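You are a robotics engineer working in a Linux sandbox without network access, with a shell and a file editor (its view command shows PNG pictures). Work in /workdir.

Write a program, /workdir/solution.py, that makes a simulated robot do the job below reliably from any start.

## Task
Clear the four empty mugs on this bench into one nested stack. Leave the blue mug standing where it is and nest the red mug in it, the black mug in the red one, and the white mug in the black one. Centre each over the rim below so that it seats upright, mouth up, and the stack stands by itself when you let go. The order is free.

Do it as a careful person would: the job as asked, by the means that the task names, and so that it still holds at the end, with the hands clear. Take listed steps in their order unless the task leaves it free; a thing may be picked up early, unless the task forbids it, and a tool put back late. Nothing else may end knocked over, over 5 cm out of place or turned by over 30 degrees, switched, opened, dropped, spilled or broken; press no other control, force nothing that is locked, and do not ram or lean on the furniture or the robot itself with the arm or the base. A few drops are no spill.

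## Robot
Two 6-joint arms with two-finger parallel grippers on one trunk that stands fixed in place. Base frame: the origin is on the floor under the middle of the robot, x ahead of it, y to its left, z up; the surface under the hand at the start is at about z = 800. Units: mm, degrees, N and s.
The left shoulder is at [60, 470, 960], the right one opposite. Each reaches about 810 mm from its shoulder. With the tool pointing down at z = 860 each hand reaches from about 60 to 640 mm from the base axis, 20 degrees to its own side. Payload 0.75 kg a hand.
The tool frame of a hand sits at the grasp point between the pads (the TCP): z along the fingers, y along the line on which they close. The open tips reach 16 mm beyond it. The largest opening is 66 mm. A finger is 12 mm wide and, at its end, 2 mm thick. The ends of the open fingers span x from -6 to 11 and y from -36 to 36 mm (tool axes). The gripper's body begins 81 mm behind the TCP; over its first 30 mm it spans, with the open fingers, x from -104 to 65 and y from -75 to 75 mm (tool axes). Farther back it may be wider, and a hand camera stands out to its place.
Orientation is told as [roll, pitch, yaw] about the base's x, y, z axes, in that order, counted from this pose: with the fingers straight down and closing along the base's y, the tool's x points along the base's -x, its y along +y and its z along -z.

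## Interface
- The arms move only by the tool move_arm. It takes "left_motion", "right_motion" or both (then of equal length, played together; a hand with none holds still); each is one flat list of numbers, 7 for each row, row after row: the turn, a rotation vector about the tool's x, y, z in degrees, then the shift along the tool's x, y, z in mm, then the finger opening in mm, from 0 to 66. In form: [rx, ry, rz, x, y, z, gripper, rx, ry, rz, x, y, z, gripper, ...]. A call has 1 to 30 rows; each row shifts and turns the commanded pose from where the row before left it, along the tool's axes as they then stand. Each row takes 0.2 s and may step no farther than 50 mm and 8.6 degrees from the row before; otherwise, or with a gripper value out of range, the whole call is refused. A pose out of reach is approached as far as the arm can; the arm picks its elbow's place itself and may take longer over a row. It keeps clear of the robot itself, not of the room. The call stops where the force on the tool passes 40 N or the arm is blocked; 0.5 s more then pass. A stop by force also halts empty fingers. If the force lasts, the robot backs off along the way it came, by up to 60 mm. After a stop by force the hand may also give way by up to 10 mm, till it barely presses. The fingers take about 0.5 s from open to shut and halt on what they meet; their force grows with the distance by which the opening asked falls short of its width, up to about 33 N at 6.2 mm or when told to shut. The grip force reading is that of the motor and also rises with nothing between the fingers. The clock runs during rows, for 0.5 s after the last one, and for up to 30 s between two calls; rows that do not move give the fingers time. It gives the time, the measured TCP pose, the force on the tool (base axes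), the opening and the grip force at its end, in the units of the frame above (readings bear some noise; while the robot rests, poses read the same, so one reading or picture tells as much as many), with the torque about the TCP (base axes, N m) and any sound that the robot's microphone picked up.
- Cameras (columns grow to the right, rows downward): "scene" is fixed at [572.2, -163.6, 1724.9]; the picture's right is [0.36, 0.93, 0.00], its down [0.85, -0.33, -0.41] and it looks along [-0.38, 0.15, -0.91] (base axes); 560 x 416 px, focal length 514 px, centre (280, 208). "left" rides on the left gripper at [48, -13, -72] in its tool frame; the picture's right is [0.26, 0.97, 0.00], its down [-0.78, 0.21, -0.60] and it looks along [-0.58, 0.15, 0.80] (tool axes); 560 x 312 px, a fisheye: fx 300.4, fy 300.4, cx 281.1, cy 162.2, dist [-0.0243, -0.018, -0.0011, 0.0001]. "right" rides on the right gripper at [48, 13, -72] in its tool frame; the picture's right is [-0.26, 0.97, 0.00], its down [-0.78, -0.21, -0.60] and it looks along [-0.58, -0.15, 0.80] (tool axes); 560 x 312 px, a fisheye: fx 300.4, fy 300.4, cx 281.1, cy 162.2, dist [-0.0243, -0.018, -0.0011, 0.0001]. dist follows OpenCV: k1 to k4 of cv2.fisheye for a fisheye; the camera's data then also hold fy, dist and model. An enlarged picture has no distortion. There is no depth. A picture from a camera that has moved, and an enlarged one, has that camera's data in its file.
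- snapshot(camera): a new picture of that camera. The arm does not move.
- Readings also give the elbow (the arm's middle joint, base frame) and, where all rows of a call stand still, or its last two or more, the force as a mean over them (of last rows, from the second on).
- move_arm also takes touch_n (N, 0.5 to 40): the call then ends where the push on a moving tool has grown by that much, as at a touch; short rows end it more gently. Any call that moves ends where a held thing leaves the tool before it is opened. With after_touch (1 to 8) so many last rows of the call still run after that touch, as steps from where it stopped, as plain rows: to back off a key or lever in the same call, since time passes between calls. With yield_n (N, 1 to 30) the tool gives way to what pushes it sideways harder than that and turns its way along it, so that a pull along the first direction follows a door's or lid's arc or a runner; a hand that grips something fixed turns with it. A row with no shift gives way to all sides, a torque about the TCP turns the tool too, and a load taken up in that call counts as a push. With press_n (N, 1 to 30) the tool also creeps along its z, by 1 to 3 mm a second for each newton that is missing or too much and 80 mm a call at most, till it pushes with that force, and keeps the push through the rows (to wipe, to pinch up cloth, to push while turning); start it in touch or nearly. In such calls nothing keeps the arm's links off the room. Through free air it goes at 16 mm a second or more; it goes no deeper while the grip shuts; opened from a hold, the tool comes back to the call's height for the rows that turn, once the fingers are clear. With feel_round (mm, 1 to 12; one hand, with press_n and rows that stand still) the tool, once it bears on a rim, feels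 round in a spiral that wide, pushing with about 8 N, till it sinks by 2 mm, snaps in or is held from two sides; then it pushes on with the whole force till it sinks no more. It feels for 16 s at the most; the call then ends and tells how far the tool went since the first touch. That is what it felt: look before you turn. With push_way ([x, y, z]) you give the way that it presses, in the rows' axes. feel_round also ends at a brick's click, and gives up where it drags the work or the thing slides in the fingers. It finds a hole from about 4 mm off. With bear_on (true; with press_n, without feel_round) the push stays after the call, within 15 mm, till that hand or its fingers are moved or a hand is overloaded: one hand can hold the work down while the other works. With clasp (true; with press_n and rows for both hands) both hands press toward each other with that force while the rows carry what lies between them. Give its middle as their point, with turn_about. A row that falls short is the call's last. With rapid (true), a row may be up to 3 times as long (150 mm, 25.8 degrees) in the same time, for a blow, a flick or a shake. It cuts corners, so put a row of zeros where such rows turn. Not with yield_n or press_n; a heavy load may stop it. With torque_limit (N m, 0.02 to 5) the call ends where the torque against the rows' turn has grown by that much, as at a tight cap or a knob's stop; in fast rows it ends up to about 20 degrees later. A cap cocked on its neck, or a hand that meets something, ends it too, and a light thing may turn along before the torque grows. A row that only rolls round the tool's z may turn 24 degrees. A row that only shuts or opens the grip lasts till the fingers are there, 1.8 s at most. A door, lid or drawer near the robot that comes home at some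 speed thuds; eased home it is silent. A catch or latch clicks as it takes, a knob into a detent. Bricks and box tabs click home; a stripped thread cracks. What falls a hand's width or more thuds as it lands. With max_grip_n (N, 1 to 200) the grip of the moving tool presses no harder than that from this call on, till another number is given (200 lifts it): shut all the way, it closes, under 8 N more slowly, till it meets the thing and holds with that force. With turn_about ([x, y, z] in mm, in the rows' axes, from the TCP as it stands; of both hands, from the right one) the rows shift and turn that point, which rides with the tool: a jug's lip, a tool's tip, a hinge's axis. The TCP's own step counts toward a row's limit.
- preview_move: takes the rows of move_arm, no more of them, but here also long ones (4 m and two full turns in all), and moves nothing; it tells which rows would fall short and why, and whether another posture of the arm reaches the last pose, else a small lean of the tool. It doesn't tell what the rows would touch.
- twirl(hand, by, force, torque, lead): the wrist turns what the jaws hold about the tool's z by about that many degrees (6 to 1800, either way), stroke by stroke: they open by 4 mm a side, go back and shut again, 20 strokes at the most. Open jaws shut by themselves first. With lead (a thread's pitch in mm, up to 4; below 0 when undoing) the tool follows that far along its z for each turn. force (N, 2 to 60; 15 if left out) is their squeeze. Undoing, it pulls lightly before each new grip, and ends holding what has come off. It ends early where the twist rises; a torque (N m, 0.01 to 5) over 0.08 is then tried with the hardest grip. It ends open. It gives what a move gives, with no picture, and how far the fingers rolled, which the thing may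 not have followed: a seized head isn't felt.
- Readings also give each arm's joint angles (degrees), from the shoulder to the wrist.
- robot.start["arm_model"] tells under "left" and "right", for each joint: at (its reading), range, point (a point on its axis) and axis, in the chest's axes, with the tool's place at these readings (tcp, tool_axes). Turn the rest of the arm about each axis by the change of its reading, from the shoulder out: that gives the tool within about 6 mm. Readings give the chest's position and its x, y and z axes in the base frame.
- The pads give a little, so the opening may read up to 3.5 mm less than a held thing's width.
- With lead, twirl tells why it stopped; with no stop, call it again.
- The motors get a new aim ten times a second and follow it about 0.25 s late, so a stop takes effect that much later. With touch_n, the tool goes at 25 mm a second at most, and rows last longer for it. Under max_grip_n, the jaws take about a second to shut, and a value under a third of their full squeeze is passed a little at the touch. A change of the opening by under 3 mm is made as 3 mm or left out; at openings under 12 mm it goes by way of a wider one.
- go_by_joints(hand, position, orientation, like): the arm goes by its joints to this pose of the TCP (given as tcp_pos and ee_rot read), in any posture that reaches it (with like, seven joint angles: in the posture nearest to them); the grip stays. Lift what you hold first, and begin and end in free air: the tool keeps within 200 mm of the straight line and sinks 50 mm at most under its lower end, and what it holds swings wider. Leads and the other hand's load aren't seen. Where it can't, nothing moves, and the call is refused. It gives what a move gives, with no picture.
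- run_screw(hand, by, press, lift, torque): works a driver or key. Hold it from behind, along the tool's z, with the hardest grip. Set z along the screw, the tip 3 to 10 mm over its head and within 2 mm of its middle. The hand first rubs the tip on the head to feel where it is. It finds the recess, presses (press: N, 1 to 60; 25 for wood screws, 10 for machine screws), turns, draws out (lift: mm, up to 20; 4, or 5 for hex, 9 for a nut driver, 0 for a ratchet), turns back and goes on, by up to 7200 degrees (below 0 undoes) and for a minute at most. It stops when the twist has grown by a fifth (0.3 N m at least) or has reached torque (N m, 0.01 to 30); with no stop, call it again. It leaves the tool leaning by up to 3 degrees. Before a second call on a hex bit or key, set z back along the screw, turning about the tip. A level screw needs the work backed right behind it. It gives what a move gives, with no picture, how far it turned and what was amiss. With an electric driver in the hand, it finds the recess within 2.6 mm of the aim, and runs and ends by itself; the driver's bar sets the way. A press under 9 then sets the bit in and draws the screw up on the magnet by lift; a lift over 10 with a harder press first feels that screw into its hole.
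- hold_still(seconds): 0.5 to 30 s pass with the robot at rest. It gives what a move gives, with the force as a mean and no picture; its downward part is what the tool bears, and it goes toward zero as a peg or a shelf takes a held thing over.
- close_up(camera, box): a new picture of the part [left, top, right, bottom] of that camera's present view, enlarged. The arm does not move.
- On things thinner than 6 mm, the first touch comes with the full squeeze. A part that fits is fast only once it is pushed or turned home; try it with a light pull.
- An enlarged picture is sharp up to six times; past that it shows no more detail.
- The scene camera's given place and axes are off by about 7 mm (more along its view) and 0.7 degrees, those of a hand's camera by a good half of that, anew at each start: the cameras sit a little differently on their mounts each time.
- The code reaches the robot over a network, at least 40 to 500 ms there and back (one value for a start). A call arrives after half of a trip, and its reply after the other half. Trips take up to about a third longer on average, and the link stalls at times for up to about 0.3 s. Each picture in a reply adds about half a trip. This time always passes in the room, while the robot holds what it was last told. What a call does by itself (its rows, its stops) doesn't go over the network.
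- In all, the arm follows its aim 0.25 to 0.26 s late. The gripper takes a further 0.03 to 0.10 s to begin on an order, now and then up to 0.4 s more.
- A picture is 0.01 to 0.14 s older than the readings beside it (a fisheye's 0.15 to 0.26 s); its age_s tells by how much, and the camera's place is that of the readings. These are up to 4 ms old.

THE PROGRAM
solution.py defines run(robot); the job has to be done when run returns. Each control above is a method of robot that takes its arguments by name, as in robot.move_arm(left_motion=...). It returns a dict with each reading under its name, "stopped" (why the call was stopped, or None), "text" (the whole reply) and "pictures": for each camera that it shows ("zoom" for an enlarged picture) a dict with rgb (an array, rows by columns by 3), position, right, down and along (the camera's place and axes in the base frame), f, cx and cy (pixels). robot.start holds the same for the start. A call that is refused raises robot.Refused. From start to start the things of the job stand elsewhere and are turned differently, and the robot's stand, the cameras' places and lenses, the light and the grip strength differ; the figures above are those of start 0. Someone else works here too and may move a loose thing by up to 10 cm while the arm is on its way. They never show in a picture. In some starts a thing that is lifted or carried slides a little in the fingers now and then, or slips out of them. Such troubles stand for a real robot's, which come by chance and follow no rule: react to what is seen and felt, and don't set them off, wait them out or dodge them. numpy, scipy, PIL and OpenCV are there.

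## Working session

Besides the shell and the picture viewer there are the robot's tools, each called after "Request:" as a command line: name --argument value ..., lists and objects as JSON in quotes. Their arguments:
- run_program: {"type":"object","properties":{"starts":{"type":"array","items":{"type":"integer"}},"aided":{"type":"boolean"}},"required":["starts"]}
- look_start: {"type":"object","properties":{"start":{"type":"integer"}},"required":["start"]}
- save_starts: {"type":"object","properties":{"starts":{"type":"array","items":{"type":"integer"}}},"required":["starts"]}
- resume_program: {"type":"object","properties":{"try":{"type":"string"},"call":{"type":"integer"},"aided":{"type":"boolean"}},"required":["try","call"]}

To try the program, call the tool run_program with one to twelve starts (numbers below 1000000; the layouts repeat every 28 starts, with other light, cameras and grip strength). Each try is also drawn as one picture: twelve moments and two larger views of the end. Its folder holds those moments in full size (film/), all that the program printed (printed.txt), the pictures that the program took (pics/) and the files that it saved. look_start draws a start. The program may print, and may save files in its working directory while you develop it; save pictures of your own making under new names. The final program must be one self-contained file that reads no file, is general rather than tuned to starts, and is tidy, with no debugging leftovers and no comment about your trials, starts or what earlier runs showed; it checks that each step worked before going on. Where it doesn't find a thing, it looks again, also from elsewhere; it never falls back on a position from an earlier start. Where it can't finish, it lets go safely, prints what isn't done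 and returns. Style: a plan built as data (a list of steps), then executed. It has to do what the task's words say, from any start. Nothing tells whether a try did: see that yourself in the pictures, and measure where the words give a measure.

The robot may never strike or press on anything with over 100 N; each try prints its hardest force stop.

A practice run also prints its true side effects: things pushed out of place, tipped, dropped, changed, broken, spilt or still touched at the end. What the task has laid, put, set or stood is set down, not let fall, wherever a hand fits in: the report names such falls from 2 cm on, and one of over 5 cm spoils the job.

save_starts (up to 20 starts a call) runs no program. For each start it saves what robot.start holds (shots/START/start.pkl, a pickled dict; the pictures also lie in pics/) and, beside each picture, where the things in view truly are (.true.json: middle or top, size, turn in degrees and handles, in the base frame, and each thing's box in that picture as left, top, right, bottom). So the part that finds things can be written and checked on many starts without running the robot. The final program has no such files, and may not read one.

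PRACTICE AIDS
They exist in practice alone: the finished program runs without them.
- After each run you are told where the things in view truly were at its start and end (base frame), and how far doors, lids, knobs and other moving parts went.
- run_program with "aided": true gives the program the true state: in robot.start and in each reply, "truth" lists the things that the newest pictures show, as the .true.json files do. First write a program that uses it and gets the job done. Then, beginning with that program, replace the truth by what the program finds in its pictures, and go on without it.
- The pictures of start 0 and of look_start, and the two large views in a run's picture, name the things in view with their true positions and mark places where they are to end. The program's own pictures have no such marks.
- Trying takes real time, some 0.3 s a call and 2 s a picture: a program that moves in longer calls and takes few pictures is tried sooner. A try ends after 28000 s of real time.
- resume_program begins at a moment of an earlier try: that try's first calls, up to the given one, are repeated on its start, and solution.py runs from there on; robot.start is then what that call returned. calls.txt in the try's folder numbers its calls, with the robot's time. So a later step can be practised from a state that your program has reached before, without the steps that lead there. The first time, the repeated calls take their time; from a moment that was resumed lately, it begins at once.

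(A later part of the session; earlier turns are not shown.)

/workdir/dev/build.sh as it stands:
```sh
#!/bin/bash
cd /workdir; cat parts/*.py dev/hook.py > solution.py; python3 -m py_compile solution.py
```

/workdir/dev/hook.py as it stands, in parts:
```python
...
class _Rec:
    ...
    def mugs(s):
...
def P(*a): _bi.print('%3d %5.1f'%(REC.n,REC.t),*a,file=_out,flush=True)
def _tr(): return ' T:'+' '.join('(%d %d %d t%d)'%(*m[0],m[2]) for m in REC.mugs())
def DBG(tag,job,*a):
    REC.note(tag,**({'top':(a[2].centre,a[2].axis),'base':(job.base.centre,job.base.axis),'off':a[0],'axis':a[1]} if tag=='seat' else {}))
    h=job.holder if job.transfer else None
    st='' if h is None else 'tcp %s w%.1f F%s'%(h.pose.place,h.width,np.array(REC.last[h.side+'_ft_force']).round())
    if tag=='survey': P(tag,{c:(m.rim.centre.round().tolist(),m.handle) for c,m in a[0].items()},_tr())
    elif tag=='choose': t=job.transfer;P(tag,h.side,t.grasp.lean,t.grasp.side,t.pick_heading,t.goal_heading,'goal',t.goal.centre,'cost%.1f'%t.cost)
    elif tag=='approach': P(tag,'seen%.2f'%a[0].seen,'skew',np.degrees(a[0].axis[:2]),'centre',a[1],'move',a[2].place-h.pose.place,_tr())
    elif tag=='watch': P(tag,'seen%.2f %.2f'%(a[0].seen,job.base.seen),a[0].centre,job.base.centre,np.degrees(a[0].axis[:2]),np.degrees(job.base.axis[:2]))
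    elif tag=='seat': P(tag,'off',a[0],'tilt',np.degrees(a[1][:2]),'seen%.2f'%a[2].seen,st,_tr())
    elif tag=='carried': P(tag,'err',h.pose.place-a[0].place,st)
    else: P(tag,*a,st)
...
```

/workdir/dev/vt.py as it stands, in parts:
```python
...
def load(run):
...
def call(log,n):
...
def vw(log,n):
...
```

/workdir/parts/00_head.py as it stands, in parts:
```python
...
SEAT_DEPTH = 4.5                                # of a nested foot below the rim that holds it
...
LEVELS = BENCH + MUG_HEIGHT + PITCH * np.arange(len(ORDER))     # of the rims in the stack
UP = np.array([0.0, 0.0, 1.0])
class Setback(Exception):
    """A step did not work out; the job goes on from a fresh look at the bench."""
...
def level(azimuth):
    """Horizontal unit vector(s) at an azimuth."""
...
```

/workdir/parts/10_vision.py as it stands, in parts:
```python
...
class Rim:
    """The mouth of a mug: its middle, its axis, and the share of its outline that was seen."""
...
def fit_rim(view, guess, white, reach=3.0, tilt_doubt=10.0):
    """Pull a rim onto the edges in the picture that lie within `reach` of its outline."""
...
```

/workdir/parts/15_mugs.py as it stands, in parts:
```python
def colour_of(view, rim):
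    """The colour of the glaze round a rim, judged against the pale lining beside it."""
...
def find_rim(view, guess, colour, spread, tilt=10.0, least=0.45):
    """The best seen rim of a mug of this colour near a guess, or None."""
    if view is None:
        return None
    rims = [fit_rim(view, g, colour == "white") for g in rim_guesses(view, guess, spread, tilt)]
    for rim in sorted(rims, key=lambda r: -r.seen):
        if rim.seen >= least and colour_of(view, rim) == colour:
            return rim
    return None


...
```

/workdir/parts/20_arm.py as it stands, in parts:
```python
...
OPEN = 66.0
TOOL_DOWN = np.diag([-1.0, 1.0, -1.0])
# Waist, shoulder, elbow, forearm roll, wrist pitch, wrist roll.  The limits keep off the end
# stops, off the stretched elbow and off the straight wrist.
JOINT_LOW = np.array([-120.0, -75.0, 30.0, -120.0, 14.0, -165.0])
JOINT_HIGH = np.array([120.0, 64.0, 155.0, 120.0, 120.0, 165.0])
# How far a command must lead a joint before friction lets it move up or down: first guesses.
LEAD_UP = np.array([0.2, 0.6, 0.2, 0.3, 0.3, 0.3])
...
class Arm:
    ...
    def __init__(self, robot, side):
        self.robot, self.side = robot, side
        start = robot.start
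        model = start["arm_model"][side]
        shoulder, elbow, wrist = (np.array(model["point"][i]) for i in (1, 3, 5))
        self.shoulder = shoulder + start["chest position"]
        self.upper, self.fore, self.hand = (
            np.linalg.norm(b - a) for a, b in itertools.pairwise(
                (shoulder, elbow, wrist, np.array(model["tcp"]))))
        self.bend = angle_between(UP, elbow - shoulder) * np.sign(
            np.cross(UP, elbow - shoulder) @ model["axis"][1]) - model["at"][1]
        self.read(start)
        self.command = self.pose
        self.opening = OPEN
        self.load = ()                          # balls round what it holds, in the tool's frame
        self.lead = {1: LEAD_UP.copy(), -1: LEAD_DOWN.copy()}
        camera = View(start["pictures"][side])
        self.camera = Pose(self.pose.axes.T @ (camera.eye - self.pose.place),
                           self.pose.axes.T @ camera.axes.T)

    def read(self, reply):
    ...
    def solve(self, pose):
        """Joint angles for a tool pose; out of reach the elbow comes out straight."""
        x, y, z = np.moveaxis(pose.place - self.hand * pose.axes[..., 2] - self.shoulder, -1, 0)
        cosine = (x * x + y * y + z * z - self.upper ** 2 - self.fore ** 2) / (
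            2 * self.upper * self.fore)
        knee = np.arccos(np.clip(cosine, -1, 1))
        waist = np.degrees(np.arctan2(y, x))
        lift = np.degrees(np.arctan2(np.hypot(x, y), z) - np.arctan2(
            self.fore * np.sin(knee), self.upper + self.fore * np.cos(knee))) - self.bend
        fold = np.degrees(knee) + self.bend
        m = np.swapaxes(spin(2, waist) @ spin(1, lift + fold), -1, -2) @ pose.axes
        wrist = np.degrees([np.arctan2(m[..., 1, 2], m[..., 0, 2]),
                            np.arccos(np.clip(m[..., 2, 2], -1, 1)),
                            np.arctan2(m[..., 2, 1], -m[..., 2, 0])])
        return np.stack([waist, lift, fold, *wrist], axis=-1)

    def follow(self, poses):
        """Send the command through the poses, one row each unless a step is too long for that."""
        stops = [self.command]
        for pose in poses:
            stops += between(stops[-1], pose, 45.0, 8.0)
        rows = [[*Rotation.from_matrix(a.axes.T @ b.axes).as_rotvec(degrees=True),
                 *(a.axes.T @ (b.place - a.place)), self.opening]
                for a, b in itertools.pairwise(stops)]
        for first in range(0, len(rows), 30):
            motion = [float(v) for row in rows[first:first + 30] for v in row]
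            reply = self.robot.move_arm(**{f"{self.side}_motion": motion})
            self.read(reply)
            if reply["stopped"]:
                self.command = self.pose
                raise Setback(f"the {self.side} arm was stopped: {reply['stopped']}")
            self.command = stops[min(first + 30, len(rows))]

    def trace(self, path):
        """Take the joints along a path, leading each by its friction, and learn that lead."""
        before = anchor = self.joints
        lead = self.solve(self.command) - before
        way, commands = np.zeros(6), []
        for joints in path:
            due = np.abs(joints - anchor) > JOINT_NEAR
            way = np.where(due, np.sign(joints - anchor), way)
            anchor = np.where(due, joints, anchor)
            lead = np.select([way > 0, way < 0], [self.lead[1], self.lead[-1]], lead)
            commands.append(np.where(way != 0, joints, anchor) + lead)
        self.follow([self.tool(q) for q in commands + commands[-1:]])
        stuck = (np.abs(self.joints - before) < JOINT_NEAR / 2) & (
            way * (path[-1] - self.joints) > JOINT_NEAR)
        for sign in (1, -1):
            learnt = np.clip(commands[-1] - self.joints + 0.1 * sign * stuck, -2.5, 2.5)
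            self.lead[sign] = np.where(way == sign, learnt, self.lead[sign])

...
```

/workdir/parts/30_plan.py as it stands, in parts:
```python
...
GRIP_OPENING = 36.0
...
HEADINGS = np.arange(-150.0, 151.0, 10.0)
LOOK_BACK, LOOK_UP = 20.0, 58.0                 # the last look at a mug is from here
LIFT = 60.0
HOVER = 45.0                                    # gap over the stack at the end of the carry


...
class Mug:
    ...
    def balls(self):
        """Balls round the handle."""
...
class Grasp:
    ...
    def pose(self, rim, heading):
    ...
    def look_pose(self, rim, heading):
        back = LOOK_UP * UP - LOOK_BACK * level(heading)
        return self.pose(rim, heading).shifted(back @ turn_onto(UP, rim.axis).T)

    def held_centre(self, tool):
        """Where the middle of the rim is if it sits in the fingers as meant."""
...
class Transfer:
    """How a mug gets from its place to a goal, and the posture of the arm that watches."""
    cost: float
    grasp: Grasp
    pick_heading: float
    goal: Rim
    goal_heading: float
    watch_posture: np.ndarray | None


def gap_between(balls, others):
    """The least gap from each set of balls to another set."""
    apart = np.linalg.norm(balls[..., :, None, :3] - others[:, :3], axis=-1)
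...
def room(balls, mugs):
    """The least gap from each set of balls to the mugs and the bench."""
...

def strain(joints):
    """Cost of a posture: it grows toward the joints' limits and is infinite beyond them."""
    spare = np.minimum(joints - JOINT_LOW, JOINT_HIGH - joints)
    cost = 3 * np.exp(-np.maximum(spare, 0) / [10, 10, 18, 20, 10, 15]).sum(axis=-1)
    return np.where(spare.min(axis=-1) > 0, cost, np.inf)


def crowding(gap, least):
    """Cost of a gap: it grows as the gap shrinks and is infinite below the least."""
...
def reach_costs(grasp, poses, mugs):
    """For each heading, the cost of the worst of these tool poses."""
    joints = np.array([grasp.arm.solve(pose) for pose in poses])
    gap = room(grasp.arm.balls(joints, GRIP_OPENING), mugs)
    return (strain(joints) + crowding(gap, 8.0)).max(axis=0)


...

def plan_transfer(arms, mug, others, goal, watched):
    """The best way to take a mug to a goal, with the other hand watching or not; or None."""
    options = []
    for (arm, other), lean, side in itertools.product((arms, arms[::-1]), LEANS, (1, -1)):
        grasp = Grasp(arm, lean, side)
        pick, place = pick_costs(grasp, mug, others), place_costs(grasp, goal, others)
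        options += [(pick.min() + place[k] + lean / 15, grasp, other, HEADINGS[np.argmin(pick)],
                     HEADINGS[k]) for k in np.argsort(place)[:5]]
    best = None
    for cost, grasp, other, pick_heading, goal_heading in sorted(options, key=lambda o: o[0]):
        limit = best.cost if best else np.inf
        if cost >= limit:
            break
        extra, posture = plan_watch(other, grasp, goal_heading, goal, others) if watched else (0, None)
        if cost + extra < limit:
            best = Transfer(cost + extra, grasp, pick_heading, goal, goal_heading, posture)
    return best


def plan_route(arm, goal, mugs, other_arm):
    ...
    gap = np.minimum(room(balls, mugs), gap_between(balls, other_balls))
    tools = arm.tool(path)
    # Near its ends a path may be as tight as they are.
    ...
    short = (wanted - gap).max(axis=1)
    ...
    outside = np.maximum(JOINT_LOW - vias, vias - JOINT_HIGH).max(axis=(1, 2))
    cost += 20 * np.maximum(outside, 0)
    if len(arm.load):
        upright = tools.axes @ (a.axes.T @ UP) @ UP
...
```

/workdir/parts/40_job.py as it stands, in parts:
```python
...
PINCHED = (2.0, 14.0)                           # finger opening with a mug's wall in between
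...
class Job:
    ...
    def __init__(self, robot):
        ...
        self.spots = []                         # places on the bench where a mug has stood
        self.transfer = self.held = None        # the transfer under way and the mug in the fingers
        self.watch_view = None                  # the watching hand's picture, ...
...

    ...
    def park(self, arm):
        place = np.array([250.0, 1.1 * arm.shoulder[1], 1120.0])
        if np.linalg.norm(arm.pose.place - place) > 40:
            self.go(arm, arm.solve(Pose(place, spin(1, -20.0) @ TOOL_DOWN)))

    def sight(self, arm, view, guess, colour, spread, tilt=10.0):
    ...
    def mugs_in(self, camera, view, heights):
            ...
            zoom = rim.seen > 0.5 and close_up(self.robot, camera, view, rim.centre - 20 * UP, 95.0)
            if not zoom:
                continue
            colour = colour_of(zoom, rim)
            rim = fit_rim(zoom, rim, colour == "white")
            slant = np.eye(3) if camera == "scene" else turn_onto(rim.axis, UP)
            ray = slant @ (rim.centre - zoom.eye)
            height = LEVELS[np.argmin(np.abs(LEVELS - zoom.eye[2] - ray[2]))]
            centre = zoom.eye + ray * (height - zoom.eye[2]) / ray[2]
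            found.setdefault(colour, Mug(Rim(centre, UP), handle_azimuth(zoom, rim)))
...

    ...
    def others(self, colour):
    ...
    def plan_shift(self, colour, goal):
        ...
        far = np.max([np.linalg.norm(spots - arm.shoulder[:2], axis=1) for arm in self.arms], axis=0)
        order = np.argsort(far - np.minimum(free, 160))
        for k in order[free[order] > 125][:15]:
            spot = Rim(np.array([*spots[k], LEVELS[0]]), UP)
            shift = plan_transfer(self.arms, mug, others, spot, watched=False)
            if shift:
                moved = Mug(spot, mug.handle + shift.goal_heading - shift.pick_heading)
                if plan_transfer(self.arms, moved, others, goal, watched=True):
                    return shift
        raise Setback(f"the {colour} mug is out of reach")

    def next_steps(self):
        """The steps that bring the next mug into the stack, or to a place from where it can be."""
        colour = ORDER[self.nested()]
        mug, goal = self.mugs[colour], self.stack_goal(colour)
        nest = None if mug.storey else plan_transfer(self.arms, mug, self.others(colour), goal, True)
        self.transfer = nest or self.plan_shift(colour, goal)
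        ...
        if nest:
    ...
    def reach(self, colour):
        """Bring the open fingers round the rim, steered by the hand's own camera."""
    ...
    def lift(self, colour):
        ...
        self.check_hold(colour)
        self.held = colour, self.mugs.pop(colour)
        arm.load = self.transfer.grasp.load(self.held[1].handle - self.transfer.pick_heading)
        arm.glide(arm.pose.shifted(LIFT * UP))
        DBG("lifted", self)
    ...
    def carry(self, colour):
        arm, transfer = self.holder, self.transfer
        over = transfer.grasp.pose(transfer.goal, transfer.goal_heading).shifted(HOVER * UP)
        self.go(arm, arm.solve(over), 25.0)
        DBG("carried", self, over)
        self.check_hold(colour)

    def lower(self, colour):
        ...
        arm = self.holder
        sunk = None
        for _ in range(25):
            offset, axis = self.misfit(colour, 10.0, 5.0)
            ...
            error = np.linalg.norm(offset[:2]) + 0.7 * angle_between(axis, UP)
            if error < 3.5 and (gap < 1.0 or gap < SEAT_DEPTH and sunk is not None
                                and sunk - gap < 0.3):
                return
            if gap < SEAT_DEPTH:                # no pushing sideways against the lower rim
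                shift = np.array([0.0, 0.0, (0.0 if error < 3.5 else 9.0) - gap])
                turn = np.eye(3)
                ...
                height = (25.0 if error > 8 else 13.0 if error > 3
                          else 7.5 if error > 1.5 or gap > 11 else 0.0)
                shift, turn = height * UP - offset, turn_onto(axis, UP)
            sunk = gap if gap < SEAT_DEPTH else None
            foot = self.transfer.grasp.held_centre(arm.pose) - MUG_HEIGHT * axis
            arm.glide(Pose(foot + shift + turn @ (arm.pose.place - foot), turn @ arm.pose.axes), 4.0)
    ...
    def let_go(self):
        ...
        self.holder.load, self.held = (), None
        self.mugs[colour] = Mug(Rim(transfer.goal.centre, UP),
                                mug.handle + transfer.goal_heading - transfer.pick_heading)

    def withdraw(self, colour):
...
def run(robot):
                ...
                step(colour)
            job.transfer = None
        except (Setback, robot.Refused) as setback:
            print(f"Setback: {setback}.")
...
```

```bash
cd /workdir
cat > /tmp/a.py <<'EOF'
exec(open('/workdir/dev/vt.py').read())
log=load('/workdir/runs/012_start4')
print([k for k in call(log,260)[2] if 'left' not in k and 'right' not in k],[k for k in call(log,260)[2] if 'left' in k]);print(log[0][2]['arm_model']['left']['range'])
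import re
for s in (1,2,7):
    log=load('/workdir/runs/012_start%d'%s)
    for i,(n,k,r) in enumerate(log):
        if r and 'reach' in r.get('text',''): print(s,i,re.findall('.*reach.*',r['text'])[0][48:])
EOF
python3 /tmp/a.py; for s in 1 2 7; do grep -h -B3 -A1 opened runs/012_start$s/dbg.txt | sed 's/  */ /g' | cut -c1-190 | sed 's/ T:.*//' ; done
```

```text
['stopped', 'text', 'time_s', 'chest position', 'chest axes', 'truth', 'pictures'] ['left_tcp_pos', 'left_ee_rot', 'left_ft_force', 'left_moment', 'left_width', 'left_gripper_force', 'left_joint angles', 'left_elbow', 'left hand out of reach, approached as far as the arm can', "left joints allow a turn about the tool's z of"]
[[-175.0, 175.0], [-104.0, 70.0], [0.0, 0.0], [2.0, 178.0], [-175.0, 175.0], [-105.0, 126.0], [-175.0, 175.0]]
2 160 e arm can: row 1 (row 1: the arm can't take that pose from this posture; short by 0.0 mm and 3.0 degrees)
 34 57.2 seat off [-0. -0.2 9.1] tilt [0.1 0.2] seen0.75 tcp [377.5 39.5 981.2] w5.2 F[-1. -0. 2.]
 36 59.5 seat off [ 0.5 -0.8 1.1] tilt [-0.2 0.1] seen0.76 tcp [378.3 38.5 973.1] w5.2 F[ 2. -1. 5.]
 38 61.2 seat off [ 1.1 -0.6 0.5] tilt [-0.2 0.1] seen0.76 tcp [378.6 38.6 972.7] w5.2 F[ 1. -1. 8.]
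 39 64.9 opened tcp [378.7 38.6 972.6] w14.2 F[ 1. -1. -0.]
 40 64.9 seat off [1.1 0.7 0.7] tilt [-0.2 0.6] seen0.76 tcp [378.7 38.6 972.6] w14.2 F[ 1. -1. -0.]
--
 86 141.6 seat off [-1.1 0.5 6.3] tilt [ 0. -0.1] seen0.78 tcp [ 380.2 34.5 1069.2] w7.2 F[ 1. -2. 5.]
 88 143.6 seat off [-0.3 -0.3 2. ] tilt [0. 0.1] seen0.78 tcp [ 380.9 34. 1064.5] w7.2 F[ 1. -1. 6.]
 90 145.3 seat off [ 0.3 -1.3 2.2] tilt [0.1 0.3] seen0.78 tcp [ 381.7 33.7 1064.4] w7.2 F[ 1. -2. 11.]
 91 148.3 opened tcp [ 381.9 33.6 1064.4] w14.0 F[-2. 2. -2.]
 92 148.3 seat off [-0.2 -1. 2.2] tilt [-0.4 0.3] seen0.78 tcp [ 381.9 33.6 1064.4] w14.0 F[-2. 2. -2.]
--
314 627.4 seat off [0.2 0.3 7.9] tilt [ 0.2 -0.2] seen0.47 tcp [ 376.8 -16.5 1163.8] w7.2 F[16. 22. 11.]
316 629.3 seat off [-0.7 0.3 1.4] tilt [0.1 0. ] seen0.47 tcp [ 376.1 -16.1 1157.6] w7.2 F[17. 22. 11.]
318 631.1 seat off [-1.3 0.1 1.4] tilt [ 0.1 -0.1] seen0.47 tcp [ 375.7 -16.3 1157.5] w7.2 F[14. 21. 11.]
319 633.5 opened tcp [ 375. -16.9 1158.9] w14.2 F[ 5. 8. -2.]
320 633.5 seat off [-1.3 0.2 1.3] tilt [-0.1 -0.1] seen0.49 tcp [ 375. -16.9 1158.9] w14.2 F[ 5. 8. -2.]
 36 53.5 seat off [ 1.1 -0.6 11.8] tilt [-0.3 -0.1] seen0.76 tcp [389. 54.9 988.3] w5.0 F[ -3. 2. -11.]
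 38 55.1 seat off [ 0.9 -0. 9. ] tilt [-0.1 0. ] seen0.76 tcp [388.9 55.8 985.2] w5.0 F[ 11. -15. 1.]
 40 57.0 seat off [-0.7 -0.4 0.4] tilt [0.3 0.2] seen0.76 tcp [388.1 55.6 976.2] w5.0 F[ 2. -2. 5.]
 41 59.9 opened tcp [387.8 55.4 976. ] w14.2 F[ 5. -7. 3.]
 42 59.9 seat off [-0.5 -0.3 0.2] tilt [0.3 0.1] seen0.76 tcp [387.8 55.4 976. ] w14.2 F[ 5. -7. 3.]
 31 47.9 seat off [-0.2 -0.8 6.3] tilt [-0. -0.] seen0.67 tcp [375.8 72.9 976.2] w4.1 F[ 1. -2. 4.]
 33 49.4 seat off [ 0.1 -1. 2.3] tilt [0.2 0.3] seen0.67 tcp [375.9 73.5 972.4] w4.1 F[ 3. -7. 10.]
 35 50.9 seat off [ 0.2 -2. 2.4] tilt [0.6 0.6] seen0.67 tcp [376.7 73.1 972. ] w4.1 F[ 4. -6. 12.]
 36 53.7 opened tcp [376.7 72.9 971.9] w14.1 F[ 2. -2. 2.]
 37 53.7 seat off [-0.3 -1.3 2.3] tilt [-0.8 0.4] seen0.70 tcp [376.7 72.9 971.9] w14.1 F[ 2. -2. 2.]
--
225 416.6 seat off [-0.5 -0.5 15.2] tilt [-0. 0.2] seen0.78 tcp [ 371.8 74.4 1082.4] w5.2 F[ 12. -18. 4.]
227 418.2 seat off [-0.1 -0.5 9.9] tilt [-0. 0.2] seen0.77 tcp [ 372.2 74.5 1077. ] w5.2 F[ 1. -1. 4.]
229 419.9 seat off [-0.2 -0.6 0.4] tilt [0.2 0.1] seen0.77 tcp [ 372.2 74.6 1067.6] w5.2 F[ 0. -0. 4.]
230 422.1 opened tcp [ 372.3 74.6 1067.3] w14.4 F[-0. 2. 1.]
231 422.1 seat off [-0.4 -0.4 -0.4] tilt [0.2 0.5] seen0.76 tcp [ 372.3 74.6 1067.3] w14.4 F[-0. 2. 1.]
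--
288 515.8 seat off [-0.4 0. 8.1] tilt [0.2 0. ] seen0.64 tcp [ 377.1 66.9 1167.2] w8.5 F[ 12. -16. 7.]
290 517.7 seat off [ 0.1 -0.9 3.2] tilt [0.1 0.4] seen0.62 tcp [ 377. 66.8 1162.3] w8.5 F[ 12. -15. 7.]
292 519.1 seat off [-0.5 -1.3 3.2] tilt [0.1 1.1] seen0.61 tcp [ 376.3 67.5 1162.2] w8.5 F[ 10. -15. 8.]
293 520.9 opened tcp [ 376.6 67.9 1163.2] w14.4 F[ 10. -13. 7.]
294 520.9 seat off [-0.4 -1.3 3.1] tilt [-0.1 0.2] seen0.60 tcp [ 376.6 67.9 1163.2] w14.4 F[ 10. -13. 7.]
```

```bash
cd /workdir; python3 - <<'EOF'
def sub(p,*pairs):
    s=open(p).read()
    for a,b in pairs:
        assert a in s,(p,a)
        s=s.replace(a,b)
    open(p,'w').write(s)
sub('parts/20_arm.py',
('''# Waist, shoulder, elbow, forearm roll, wrist pitch, wrist roll.  The limits keep off the end
# stops, off the stretched elbow and off the straight wrist.
JOINT_LOW = np.array([-120.0, -75.0, 30.0, -120.0, 14.0, -165.0])
JOINT_HIGH = np.array([120.0, 64.0, 155.0, 120.0, 120.0, 165.0])
''','''# Waist, shoulder, elbow, forearm roll, wrist pitch, wrist roll.  Plans keep within these limits,
# which leave room for corrections before an end stop, the stretched elbow or the straight wrist.
JOINT_LOW = np.array([-120.0, -75.0, 40.0, -120.0, 16.0, -160.0])
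JOINT_HIGH = np.array([120.0, 60.0, 155.0, 120.0, 114.0, 160.0])
'''),
('''        self.read(start)
''','''        self.range = np.delete(model["range"], 2, axis=0).T + [[1.0], [-1.0]]
        self.read(start)
'''),
('''out of reach the elbow comes out straight."""''','''out of reach, those of the arm nearly stretched."""'''),
("knee = np.arccos(np.clip(cosine, -1, 1))","knee = np.arccos(np.clip(cosine, -1, 0.975))"),
('''                raise Setback(f"the {self.side} arm was stopped: {reply['stopped']}")
''','''                raise Setback(f"the {self.side} arm was stopped ({reply['stopped']})")
            if "out of reach" in reply["text"]:
                self.command = self.pose
                self.robot.go_by_joints(hand=self.side, position=reply[f"{self.side}_tcp_pos"],
                                        orientation=reply[f"{self.side}_ee_rot"],
                                        like=reply[f"{self.side}_joint angles"])
                raise Setback(f"the {self.side} arm fell short")
'''),
("commands.append(np.where(way != 0, joints, anchor) + lead)","commands.append(np.clip(np.where(way != 0, joints, anchor) + lead, *self.range))"),
)
sub('parts/15_mugs.py',
('''    """The best seen rim of a mug of this colour near a guess, or None."""''','''    """The best seen rim near a guess, or None."""'''),
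('''    for rim in sorted(rims, key=lambda r: -r.seen):
        if rim.seen >= least and colour_of(view, rim) == colour:
            return rim
    return None
''','''    rims = [rim for rim in rims if rim.seen >= least
            and np.linalg.norm(rim.centre - guess.centre) < 1.5 * spread + 10]
    return max(rims, key=lambda rim: rim.seen, default=None)
'''))
sub('parts/30_plan.py',
("LOOK_BACK, LOOK_UP = 20.0, 58.0                 # the last look at a mug is from here\n",""),
("LIFT = 60.0\n","LIFT = 60.0\nCLUTTER = (560.0, 970.0)                        # equipment may stand beyond this x, up to this z\n"),
('''        back = LOOK_UP * UP - LOOK_BACK * level(heading)
''','''        """A pose short of the rim from which the hand's camera sees all of it."""
        back = LIFT * UP - (15.0 + 0.75 * self.lean) * level(heading)
'''),
('''def strain(joints):''','''def trespass(balls):
    """How deep each set of balls reaches in among the equipment at the back of the bench."""
    depth = np.minimum(balls[..., 0] - CLUTTER[0], CLUTTER[1] - balls[..., 2]) + balls[..., 3]
    return np.maximum(depth.max(axis=-1), 0)


def strain(joints):'''),
('''    gap = room(grasp.arm.balls(joints, GRIP_OPENING), mugs)
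    return (strain(joints) + crowding(gap, 8.0)).max(axis=0)''','''    balls = grasp.arm.balls(joints, GRIP_OPENING)
    return (strain(joints) + crowding(room(balls, mugs), 8.0) + trespass(balls) / 20).max(axis=0)'''),
("np.exp(-np.maximum(spare, 0) / [10, 10, 18, 20, 10, 15])","np.exp(-np.maximum(spare, 0) / [10, 8, 12, 20, 8, 15])"),
('''def plan_transfer(arms, mug, others, goal, watched):
    """The best way to take a mug to a goal, with the other hand watching or not; or None."""
''','''def plan_transfer(arms, mug, others, goal, failed, watched):
    """The best way to take a mug to a goal, or None; grasps that have failed count as worse."""
'''),
('''        options += [(pick.min() + place[k] + lean / 15, grasp, other, HEADINGS[np.argmin(pick)],
                     HEADINGS[k]) for k in np.argsort(place)[:5]]
''','''        cost = pick.min() + lean / 15 + 2 * failed.count(grasp)
        options += [(cost + place[k], grasp, other, HEADINGS[np.argmin(pick)], HEADINGS[k])
                    for k in np.argsort(place)[:5]]
'''),
("    cost += 20 * np.maximum(outside, 0)\n","    cost += 20 * np.maximum(outside, 0) + 4 * trespass(balls).max(axis=1)\n"),
)
s=open('parts/40_job.py').read()
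old=s[s.index("        order = np.argsort(far"):s.index("    def next_steps")]
sub('parts/40_job.py',
(old,'''        order = np.argsort(far - np.minimum(free, 160))
        options = []
        for k in order[free[order] > 125][:24:2]:
            spot = Rim(np.array([*spots[k], LEVELS[0]]), UP)
            shift = plan_transfer(self.arms, mug, others, spot, self.failed, watched=False)
            onward = shift and plan_transfer(self.arms, shift.moved(mug), others, goal, [], False)
            if onward:
                options.append((shift.cost + onward.cost, shift))
        if not options:
            raise Setback(f"the {colour} mug is out of reach")
        return min(options, key=lambda option: option[0])[1]

'''),
("nest = None if mug.storey else plan_transfer(self.arms, mug, self.others(colour), goal, True)",
 "nest = not mug.storey and plan_transfer(self.arms, mug, self.others(colour), goal,\n                                                self.failed, watched=True)"),
("        self.transfer = self.held = None ","        self.failed = []                        # grasps that came to nothing\n        self.transfer = self.held = None "),
('''        if np.linalg.norm(arm.pose.place - place) > 40:
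''','''        if np.linalg.norm(arm.pose.place - place) > 40:
            arm.opening = OPEN
'''),
('''            if not zoom:
                continue
            colour = colour_of(zoom, rim)
            rim = fit_rim(zoom, rim, colour == "white")
''','''            if not zoom:
                continue
            colour = colour_of(zoom, rim)
            rim = fit_rim(zoom, rim, colour == "white")
            DBG("ring", self, camera, colour, rim)
            if rim.seen < 0.7:
                continue
'''),
('''        self.held = colour, self.mugs.pop(colour)
''','''        self.held = colour, self.mugs.pop(colour)
        self.pinched_at = arm.pose
'''),
('''        sunk = None
        for _ in range(25):''','''        for _ in range(25):'''),
('''            if error < 3.5 and (gap < 1.0 or gap < SEAT_DEPTH and sunk is not None
                                and sunk - gap < 0.3):
                return
''','''            if error < 3.5 and gap < 3.4:
                return
'''),
("(0.0 if error < 3.5 else 9.0) - gap","(1.5 if error < 3.5 else 9.0) - gap"),
("else 7.5 if error > 1.5 or gap > 11 else 0.0)","else 7.5 if error > 1.5 or gap > 11 else 0.6)"),
("            sunk = gap if gap < SEAT_DEPTH else None\n",""),
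('''        self.mugs[colour] = Mug(Rim(transfer.goal.centre, UP),
                                mug.handle + transfer.goal_heading - transfer.pick_heading)
''','''        self.mugs[colour] = transfer.moved(mug)
'''),
('''        arm, transfer = self.holder, self.transfer
        if self.held and PINCHED[0] < arm.width < PINCHED[1]:
            colour, mug = self.held
            transfer.goal = Rim(mug.rim.centre, UP)
''','''        arm, transfer = self.holder, self.transfer
        self.failed.append(transfer.grasp)
        if self.held and PINCHED[0] < arm.width < PINCHED[1]:
            colour, mug = self.held
            transfer.goal = Rim(transfer.grasp.held_centre(self.pinched_at), UP)
'''),
('''            job.transfer = None
''','''            job.transfer, job.failed = None, []
'''),
)
sub('parts/30_plan.py',('''    watch_posture: np.ndarray | None
''','''    watch_posture: np.ndarray | None

    def moved(self, mug):
        return Mug(Rim(self.goal.centre, UP), mug.handle + self.goal_heading - self.pick_heading)
'''))
sub('dev/hook.py',("    elif tag=='choose'","    elif tag=='ring':\n        if a[0]!='scene' or a[2].seen<.9: P(tag,a[0],a[1],a[2].centre,'%.2f'%a[2].seen)\n    elif tag=='choose'"),
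("def _tr(): return ' T:'+' '.join('(%d %d %d t%d)'%(*m[0],m[2]) for m in REC.mugs())",
"_prev=[set()]\ndef _tr():\n    now=['(%d %d %d t%d)'%(*m[0],m[2]) for m in REC.mugs()];new=[x for x in now if x not in _prev[0]];_prev[0]=set(now)\n    return ' T:'+' '.join(new) if new else ''"))
EOF
dev/build.sh; python3 /tmp/t8.py $(seq 0 13) > /tmp/o1 & python3 /tmp/t8.py $(seq 14 27) > /tmp/o2; wait; cat /tmp/o1 /tmp/o2
```

```text
0  | l l35 s+1 -90>-50 c6.0 | r l25 s-1 50>40 c5.4 | r l35 s-1 110>50 c6.6 3.6s
1  | l l25 s+1 -100>-40 c5.0 | l l35 s+1 -10>-50 c6.1 | r l45 s+1 120>80 c8.2 2.8s
2  | l l15 s+1 40>-40 c5.1 | r l35 s-1 20>50 c7.7 | SHIFT [520.   0.] r l35 s-1 -40>30 c4.0 | l l45 s-1 -90>-80 c9.8 3.8s
3  | l l35 s+1 -100>-50 c5.8 | r l35 s+1 110>90 c7.2 | r l35 s-1 140>50 c7.3 3.9s
4  | l l15 s+1 -120>-50 c4.5 | l l35 s+1 -80>-50 c7.2 | SHIFT [340. -60.] r l15 s-1 90>30 c1.3 | l l45 s-1 -20>-80 c7.8 4.2s
5  | l l15 s+1 -90>-40 c4.8 | l l35 s+1 -30>-50 c6.5 | r l45 s-1 120>50 c7.6 3.0s
6  | r l25 s-1 40>70 c5.2 | r l25 s-1 50>40 c5.6 | r l25 s-1 60>40 c6.5 1.8s
7  | l l15 s+1 60>-40 c5.0 | l l25 s+1 -60>-40 c5.7 | SHIFT [460.   0.] r l35 s-1 90>70 c4.0 | l l45 s+1 -80>-50 c8.8 3.0s
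8  | l l35 s+1 -90>-50 c6.2 | l l45 s+1 30>-50 c7.0 | r l45 s-1 130>50 c7.7 2.3s
9  | l l35 s+1 -120>-50 c5.7 | r l25 s-1 30>40 c5.2 | r l35 s-1 -60>50 c6.5 3.7s
10  | l l15 s+1 10>-50 c4.5 | l l25 s+1 -30>-40 c5.3 | SHIFT [400. -20.] r l15 s-1 -20>20 c1.5 | l l45 s+1 -90>-70 c7.5 3.0s
11  | l l35 s+1 -90>-50 c6.1 | l l45 s-1 -90>-80 c7.5 | r l45 s+1 -30>80 c8.3 1.5s
12  | l l35 s+1 20>-50 c5.6 | r l25 s-1 60>40 c5.5 | r l35 s-1 -30>50 c6.8 3.1s
13  | l l25 s+1 -80>-40 c5.1 | l l35 s+1 -20>-50 c6.3 | r l35 s-1 110>50 c7.1 3.8s
[[True, True, True, True], [True, True, True, True]]
14  | l l25 s+1 40>-40 c5.4 | r l15 s-1 0>40 c5.2 | r l35 s-1 100>50 c6.1 4.2s
15  | l l25 s+1 -70>-40 c5.5 | r l45 s+1 90>80 c8.7 | r l45 s+1 110>80 c8.1 2.9s
16  | l l45 s+1 -110>-50 c9.5 | r l35 s-1 30>50 c7.0 | r l35 s-1 -60>50 c7.4 0.6s
17  | l l35 s+1 -90>-50 c5.9 | l l45 s+1 -70>-50 c7.2 | r l35 s-1 -10>50 c6.7 3.1s
18  | l l35 s+1 -100>-50 c5.8 | l l45 s-1 -100>-80 c7.2 | r l45 s-1 110>50 c7.2 3.8s
19  | l l25 s+1 50>-40 c5.3 | l l35 s+1 -60>-50 c6.4 | r l45 s+1 120>80 c7.0 4.0s
20  | l l35 s+1 20>-50 c5.7 | r l15 s-1 0>40 c5.1 | r l35 s-1 100>50 c6.3 3.9s
21  | l l35 s+1 -80>-50 c6.0 | l l45 s+1 -10>-50 c7.6 | r l45 s-1 60>50 c7.4 2.1s
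22  | l l25 s+1 -130>-40 c5.4 | r l25 s-1 60>40 c5.4 | r l35 s-1 80>50 c6.6 3.5s
23  | l l25 s+1 40>-40 c5.5 | r l25 s-1 30>40 c5.9 | r l45 s-1 90>70 c7.0 4.0s
24  | l l25 s+1 -110>-40 c5.5 | l l45 s-1 -110>-100 c6.6 | r l35 s-1 100>50 c6.6 3.1s
25  | l l25 s+1 -110>-40 c5.4 | r l35 s-1 60>50 c6.8 | r l45 s-1 90>50 c7.2 3.0s
26  | r l15 s+1 100>110 c5.1 | r l25 s-1 40>40 c5.4 | r l25 s-1 90>40 c6.1 3.8s
27  | l l15 s+1 60>-50 c5.0 | r l45 s-1 10>50 c7.0 | SHIFT [ 340. -100.] r l15 s+1 0>130 c1.3 | l l45 s-1 -30>-80 c9.2 3.5s
[[True, True, True, True], [True, True, True, True]]
```

Request:
run_program --starts '[2,4,8,10,11,16]' --aided true

```text
start 2: the program ran to its end; ended at 841 s after 602 calls; force stops 0; side effects: mug0 tipped; picture: runs/013_start2/film.png
truly, at the start (base frame, mm): mug middle [359.0, 204.0, 847.0], turned -30.0 degrees; mug middle [379.0, 30.0, 847.0], turned 17.0 degrees; mug middle [523.0, 24.0, 847.0], turned 92.0 degrees; mug middle [453.0, -200.0, 847.0], turned 26.0 degrees; blue second plug middle [602.0, 208.0, 807.0], turned 0.0 degrees; blue first plug middle [677.0, 218.0, 807.0], turned 0.0 degrees; blue patch lead middle [640.0, 63.0, 804.0]; rehearsal cassette middle [607.0, -150.0, 805.0], turned -89.0 degrees; microphone lead middle [639.0, 431.0, 805.0]
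truly, at the end (base frame, mm): mug middle [328.0, 201.0, 831.0], turned 43.0 degrees; mug middle [379.0, 30.0, 847.0], turned 17.0 degrees; mug middle [523.0, 24.0, 847.0], turned 92.0 degrees; mug middle [453.0, -200.0, 847.0], turned 26.0 degrees
truly, parts that move: session bench purple drawer slides from 0 (shut) to 340 (open) mm: 0 at the start, 0 to 0 on the way, 0 at the end; session bench black drawer slides from 0 (shut) to 340 (open) mm: 0 at the start, 0 to 0 on the way, 0 at the end
Setback: the left arm was stopped (stopped in row 7 (left hand): the held thing left the tool; the commanded pose is now the measured one).
Setback: the red mug is not in the fingers.
Setback: no upright red mug is to be seen.
Setback: no upright red mug is to be seen.
Setback: no upright red mug is to be seen.
Setback: no upright red mug is to be seen.
Setback: no upright red mug is to be seen.
Setback: no upright red mug is to be seen.
Setback: no upright red mug is to be seen.
Setback: no upright red mug is to be seen.
Setback: no upright red mug is to be seen.
Setback: no upright red mug is to be seen.
Not done

start 4: the program ran to its end; ended at 206 s after 142 calls; force stops 0; side effects: none; picture: runs/013_start4/film.png
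truly, at the start (base frame, mm): mug middle [305.0, 267.0, 847.0], turned 90.0 degrees; mug middle [324.0, 69.0, 847.0], turned -16.0 degrees; mug middle [469.0, 55.0, 847.0], turned 69.0 degrees; mug middle [379.0, -178.0, 847.0], turned 105.0 degrees; rehearsal cassette middle [557.0, -150.0, 805.0], turned -89.0 degrees; blue second plug middle [552.0, 208.0, 807.0], turned 0.0 degrees
truly, at the end (base frame, mm): mug middle [291.0, 82.0, 939.0], turned 153.0 degrees; mug middle [324.0, 69.0, 847.0], turned -16.0 degrees; mug middle [301.0, 89.0, 1031.0], turned 105.0 degrees; mug middle [359.0, -75.0, 847.0], turned -5.0 degrees; rehearsal cassette middle [557.0, -150.0, 805.0], turned -89.0 degrees; session bench purple drawer middle [406.0, 20.0, 678.0], slid to 0.0 (shut 0.0, open 340.0); blue patch lead middle [590.0, 63.0, 804.0]; blank cassette middle [647.0, -160.0, 805.0], turned -86.0 degrees; old drive middle [607.0, -310.0, 873.0], turned -90.0 degrees; blue second plug middle [552.0, 208.0, 807.0], turned 0.0 degrees; red foam windscreen middle [552.0, -425.0, 835.0]; backup drive middle [677.0, -310.0, 873.0], turned -90.0 degrees; demo cassette middle [737.0, -150.0, 805.0], turned -89.0 degrees
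truly, parts that move: session bench purple drawer slides from 0 (shut) to 340 (open) mm: 0 at the start, 0 to 0 on the way, 0 at the end; session bench black drawer slides from 0 (shut) to 340 (open) mm: 0 at the start, 0 to 0 on the way, 0 at the end; lead tester test button slides from 0 (shut) to 3 (open) mm: -0 at the start, -0 to -0 on the way, -0 at the end; lead tester power switch turns from 0 (shut) to 50 (open) degrees: -0 at the start, -0 to -0 on the way, -0 at the end; cassette record key slides from 0 (shut) to 3 (open) mm: -0 at the start, -0 to -0 on the way, -0 at the end
Setback: there is no clear way for the left arm.
Setback: there is no clear way for the left arm.
Setback: there is no clear way for the left arm.
Setback: there is no clear way for the left arm.
Setback: there is no clear way for the left arm.
Setback: there is no clear way for the left arm.
Setback: there is no clear way for the left arm.
Setback: there is no clear way for the left arm.
Setback: there is no clear way for the left arm.
Not done

start 8: the program ran to its end; ended at 315 s after 222 calls; force stops 0; side effects: none; picture: runs/013_start8/film.png
truly, at the start (base frame, mm): mug middle [302.0, 229.0, 847.0], turned -179.0 degrees; mug middle [389.0, -38.0, 847.0], turned 39.0 degrees; mug middle [391.0, 127.0, 847.0], turned 3.0 degrees; mug middle [303.0, -264.0, 847.0], turned -46.0 degrees; rehearsal cassette middle [557.0, -150.0, 805.0], turned -89.0 degrees; blue second plug middle [552.0, 208.0, 807.0], turned 0.0 degrees; session bench purple drawer middle [406.0, 20.0, 678.0], slid to 0.0 (shut 0.0, open 340.0); blue patch lead middle [590.0, 63.0, 804.0]
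truly, at the end (base frame, mm): mug middle [360.0, -59.0, 939.0], turned -144.0 degrees; mug middle [389.0, -38.0, 847.0], turned 39.0 degrees; mug middle [387.0, -64.0, 1029.0], turned -49.0 degrees; mug middle [362.0, -69.0, 1122.0], turned -137.0 degrees; red foam windscreen middle [552.0, -425.0, 835.0]; television remote mute button middle [587.0, -534.0, 824.0], slid to -0.0 (shut 0.0, open 3.0)
truly, parts that move: session bench purple drawer slides from 0 (shut) to 340 (open) mm: 0 at the start, 0 to 0 on the way, 0 at the end; session bench black drawer slides from 0 (shut) to 340 (open) mm: 0 at the start, 0 to 0 on the way, 0 at the end; session bench grey drawer slides from 0 (shut) to 340 (open) mm: 0 at the start, 0 to 0 on the way, 0 at the end; television remote mute button slides from 0 (shut) to 3 (open) mm: -0 at the start, -0 to -0 on the way, -0 at the end
Setback: the black mug is not where it should be.
Setback: the black mug is not in the fingers.
The four mugs stand in one stack.

start 10: the program ran to its end; ended at 558 s after 319 calls; force stops 4, the hardest at 45 N; side effects: none; picture: runs/013_start10/film.png
truly, at the start (base frame, mm): mug middle [418.0, 175.0, 847.0], turned -56.0 degrees; mug middle [286.0, 98.0, 847.0], turned -77.0 degrees; mug middle [463.0, 25.0, 847.0], turned -103.0 degrees; mug middle [377.0, -126.0, 847.0], turned 125.0 degrees; blue second plug middle [552.0, 208.0, 807.0], turned 0.0 degrees; rehearsal cassette middle [557.0, -150.0, 805.0], turned -89.0 degrees; blue patch lead middle [590.0, 63.0, 804.0]; blue first plug middle [627.0, 218.0, 807.0], turned 0.0 degrees; session bench purple drawer middle [406.0, 20.0, 678.0], slid to 0.0 (shut 0.0, open 340.0)
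truly, at the end (base frame, mm): mug middle [288.0, 98.0, 939.0], turned -69.0 degrees; mug middle [286.0, 98.0, 847.0], turned -77.0 degrees; mug middle [269.0, 128.0, 1030.0], turned 132.0 degrees; mug middle [261.0, 121.0, 1121.0], turned 165.0 degrees; red foam windscreen middle [552.0, -425.0, 835.0]; green preamp end plug middle [537.0, 602.0, 810.0], turned 0.0 degrees
truly, parts that move: session bench purple drawer slides from 0 (shut) to 340 (open) mm: 0 at the start, 0 to 0 on the way, 0 at the end; session bench black drawer slides from 0 (shut) to 340 (open) mm: 0 at the start, 0 to 0 on the way, 0 at the end; lead tester test button slides from 0 (shut) to 3 (open) mm: -0 at the start, -0 to -0 on the way, -0 at the end; lead tester power switch turns from 0 (shut) to 50 (open) degrees: -0 at the start, -0 to -0 on the way, -0 at the end; cassette record key slides from 0 (shut) to 3 (open) mm: -0 at the start, -0 to -0 on the way, -0 at the end; television remote mute button slides from 0 (shut) to 3 (open) mm: -0 at the start, -0 to -0 on the way, -0 at the end
Setback: the left arm was stopped (stopped in row 4 (left hand): the force on the tool passed its limit at 42 N (the readings are from after the stop); the commanded pose is now the measured one).
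Setback: the left arm was stopped (stopped in row 5 (left hand): the force on the tool passed its limit at 45 N (the readings are from after the stop); the commanded pose is now the measured one).
Setback: the left arm was stopped (stopped in row 6 (left hand): the force on the tool passed its limit at 40 N (the readings are from after the stop); the commanded pose is now the measured one).
Setback: the right arm was stopped (stopped in row 8 (right hand): the held thing left the tool; the commanded pose is now the measured one).
Setback: the left arm was stopped (stopped in row 4 (left hand): the force on the tool passed its limit at 40 N (the readings are from after the stop); the commanded pose is now the measured one).
Setback: there is no clear way for the left arm.
Setback: there is no clear way for the left arm.
The four mugs stand in one stack.

start 11: the program ran to its end; ended at 224 s after 150 calls; force stops 0; side effects: none; picture: runs/013_start11/film.png
truly, at the start (base frame, mm): mug middle [410.0, 331.0, 847.0], turned 152.0 degrees; mug middle [409.0, -57.0, 847.0], turned -81.0 degrees; mug middle [507.0, 114.0, 847.0], turned 47.0 degrees; mug middle [478.0, -309.0, 847.0], turned -92.0 degrees; blue second plug middle [602.0, 208.0, 807.0], turned 0.0 degrees; rehearsal cassette middle [607.0, -150.0, 805.0], turned -89.0 degrees; blue first plug middle [677.0, 218.0, 807.0], turned 0.0 degrees; session bench purple drawer middle [456.0, 20.0, 678.0], slid to 0.0 (shut 0.0, open 340.0); blue patch lead middle [640.0, 63.0, 804.0]; microphone lead middle [639.0, 431.0, 805.0]
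truly, at the end (base frame, mm): mug middle [389.0, -47.0, 938.0], turned -154.0 degrees; mug middle [409.0, -57.0, 847.0], turned -81.0 degrees; mug middle [417.0, -31.0, 1030.0], turned 43.0 degrees; mug middle [394.0, -61.0, 1121.0], turned -127.0 degrees
truly, parts that move: session bench purple drawer slides from 0 (shut) to 340 (open) mm: 0 at the start, 0 to 0 on the way, 0 at the end; session bench black drawer slides from 0 (shut) to 340 (open) mm: 0 at the start, 0 to 0 on the way, 0 at the end; lead tester test button slides from 0 (shut) to 3 (open) mm: -0 at the start, -0 to -0 on the way, -0 at the end; session bench grey drawer slides from 0 (shut) to 340 (open) mm: 0 at the start, 0 to 0 on the way, 0 at the end; lead tester power switch turns from 0 (shut) to 50 (open) degrees: -0 at the start, -0 to -0 on the way, -0 at the end; cassette record key slides from 0 (shut) to 3 (open) mm: -0 at the start, -0 to -0 on the way, -0 at the end; television remote mute button slides from 0 (shut) to 3 (open) mm: -0 at the start, -0 to -0 on the way, -0 at the end; television remote source button slides from 0 (shut) to 3 (open) mm: -0 at the start, -0 to -0 on the way, -0 at the end
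Setback: the white mug is not in the fingers.
The four mugs stand in one stack.

start 16: the program ran to its end; ended at 614 s after 350 calls; force stops 0; side effects: none; picture: runs/013_start16/film.png
truly, at the start (base frame, mm): mug middle [318.0, 206.0, 847.0], turned -120.0 degrees; mug middle [404.0, -134.0, 847.0], turned 13.0 degrees; mug middle [453.0, 44.0, 847.0], turned 174.0 degrees; mug middle [408.0, -373.0, 847.0], turned -27.0 degrees; blue second plug middle [552.0, 108.0, 807.0], turned 0.0 degrees
truly, at the end (base frame, mm): mug middle [384.0, -156.0, 939.0], turned -97.0 degrees; mug middle [404.0, -134.0, 847.0], turned 13.0 degrees; mug middle [381.0, -157.0, 1030.0], turned -101.0 degrees; mug middle [387.0, -122.0, 1122.0], turned 80.0 degrees; green preamp end plug middle [537.0, 502.0, 810.0], turned 0.0 degrees; red foam windscreen middle [552.0, -525.0, 835.0]
truly, parts that move: session bench black drawer slides from 0 (shut) to 340 (open) mm: 0 at the start, 0 to 0 on the way, 0 at the end; session bench purple drawer slides from 0 (shut) to 340 (open) mm: 0 at the start, 0 to 0 on the way, 0 at the end; lead tester test button slides from 0 (shut) to 3 (open) mm: -0 at the start, -0 to -0 on the way, -0 at the end; lead tester power switch turns from 0 (shut) to 50 (open) degrees: -0 at the start, -0 to -0 on the way, -0 at the end; television remote mute button slides from 0 (shut) to 3 (open) mm: -0 at the start, -0 to -0 on the way, -0 at the end; session bench grey drawer slides from 0 (shut) to 340 (open) mm: 0 at the start, 0 to 0 on the way, 0 at the end; television remote source button slides from 0 (shut) to 3 (open) mm: -0 at the start, -0 to -0 on the way, -0 at the end; television remote power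 button slides from 0 (shut) to 3 (open) mm: -0 at the start, -0 to -0 on the way, -0 at the end
Setback: the left arm fell short.
Setback: the fingers did not get round the rim of the black mug.
Setback: there is no clear way for the right arm.
Setback: the black mug is not in the fingers.
Setback: the red mug is not where it should be.
Setback: the red mug is not where it should be.
Setback: the fingers did not get round the rim of the black mug.
The four mugs stand in one stack.
```

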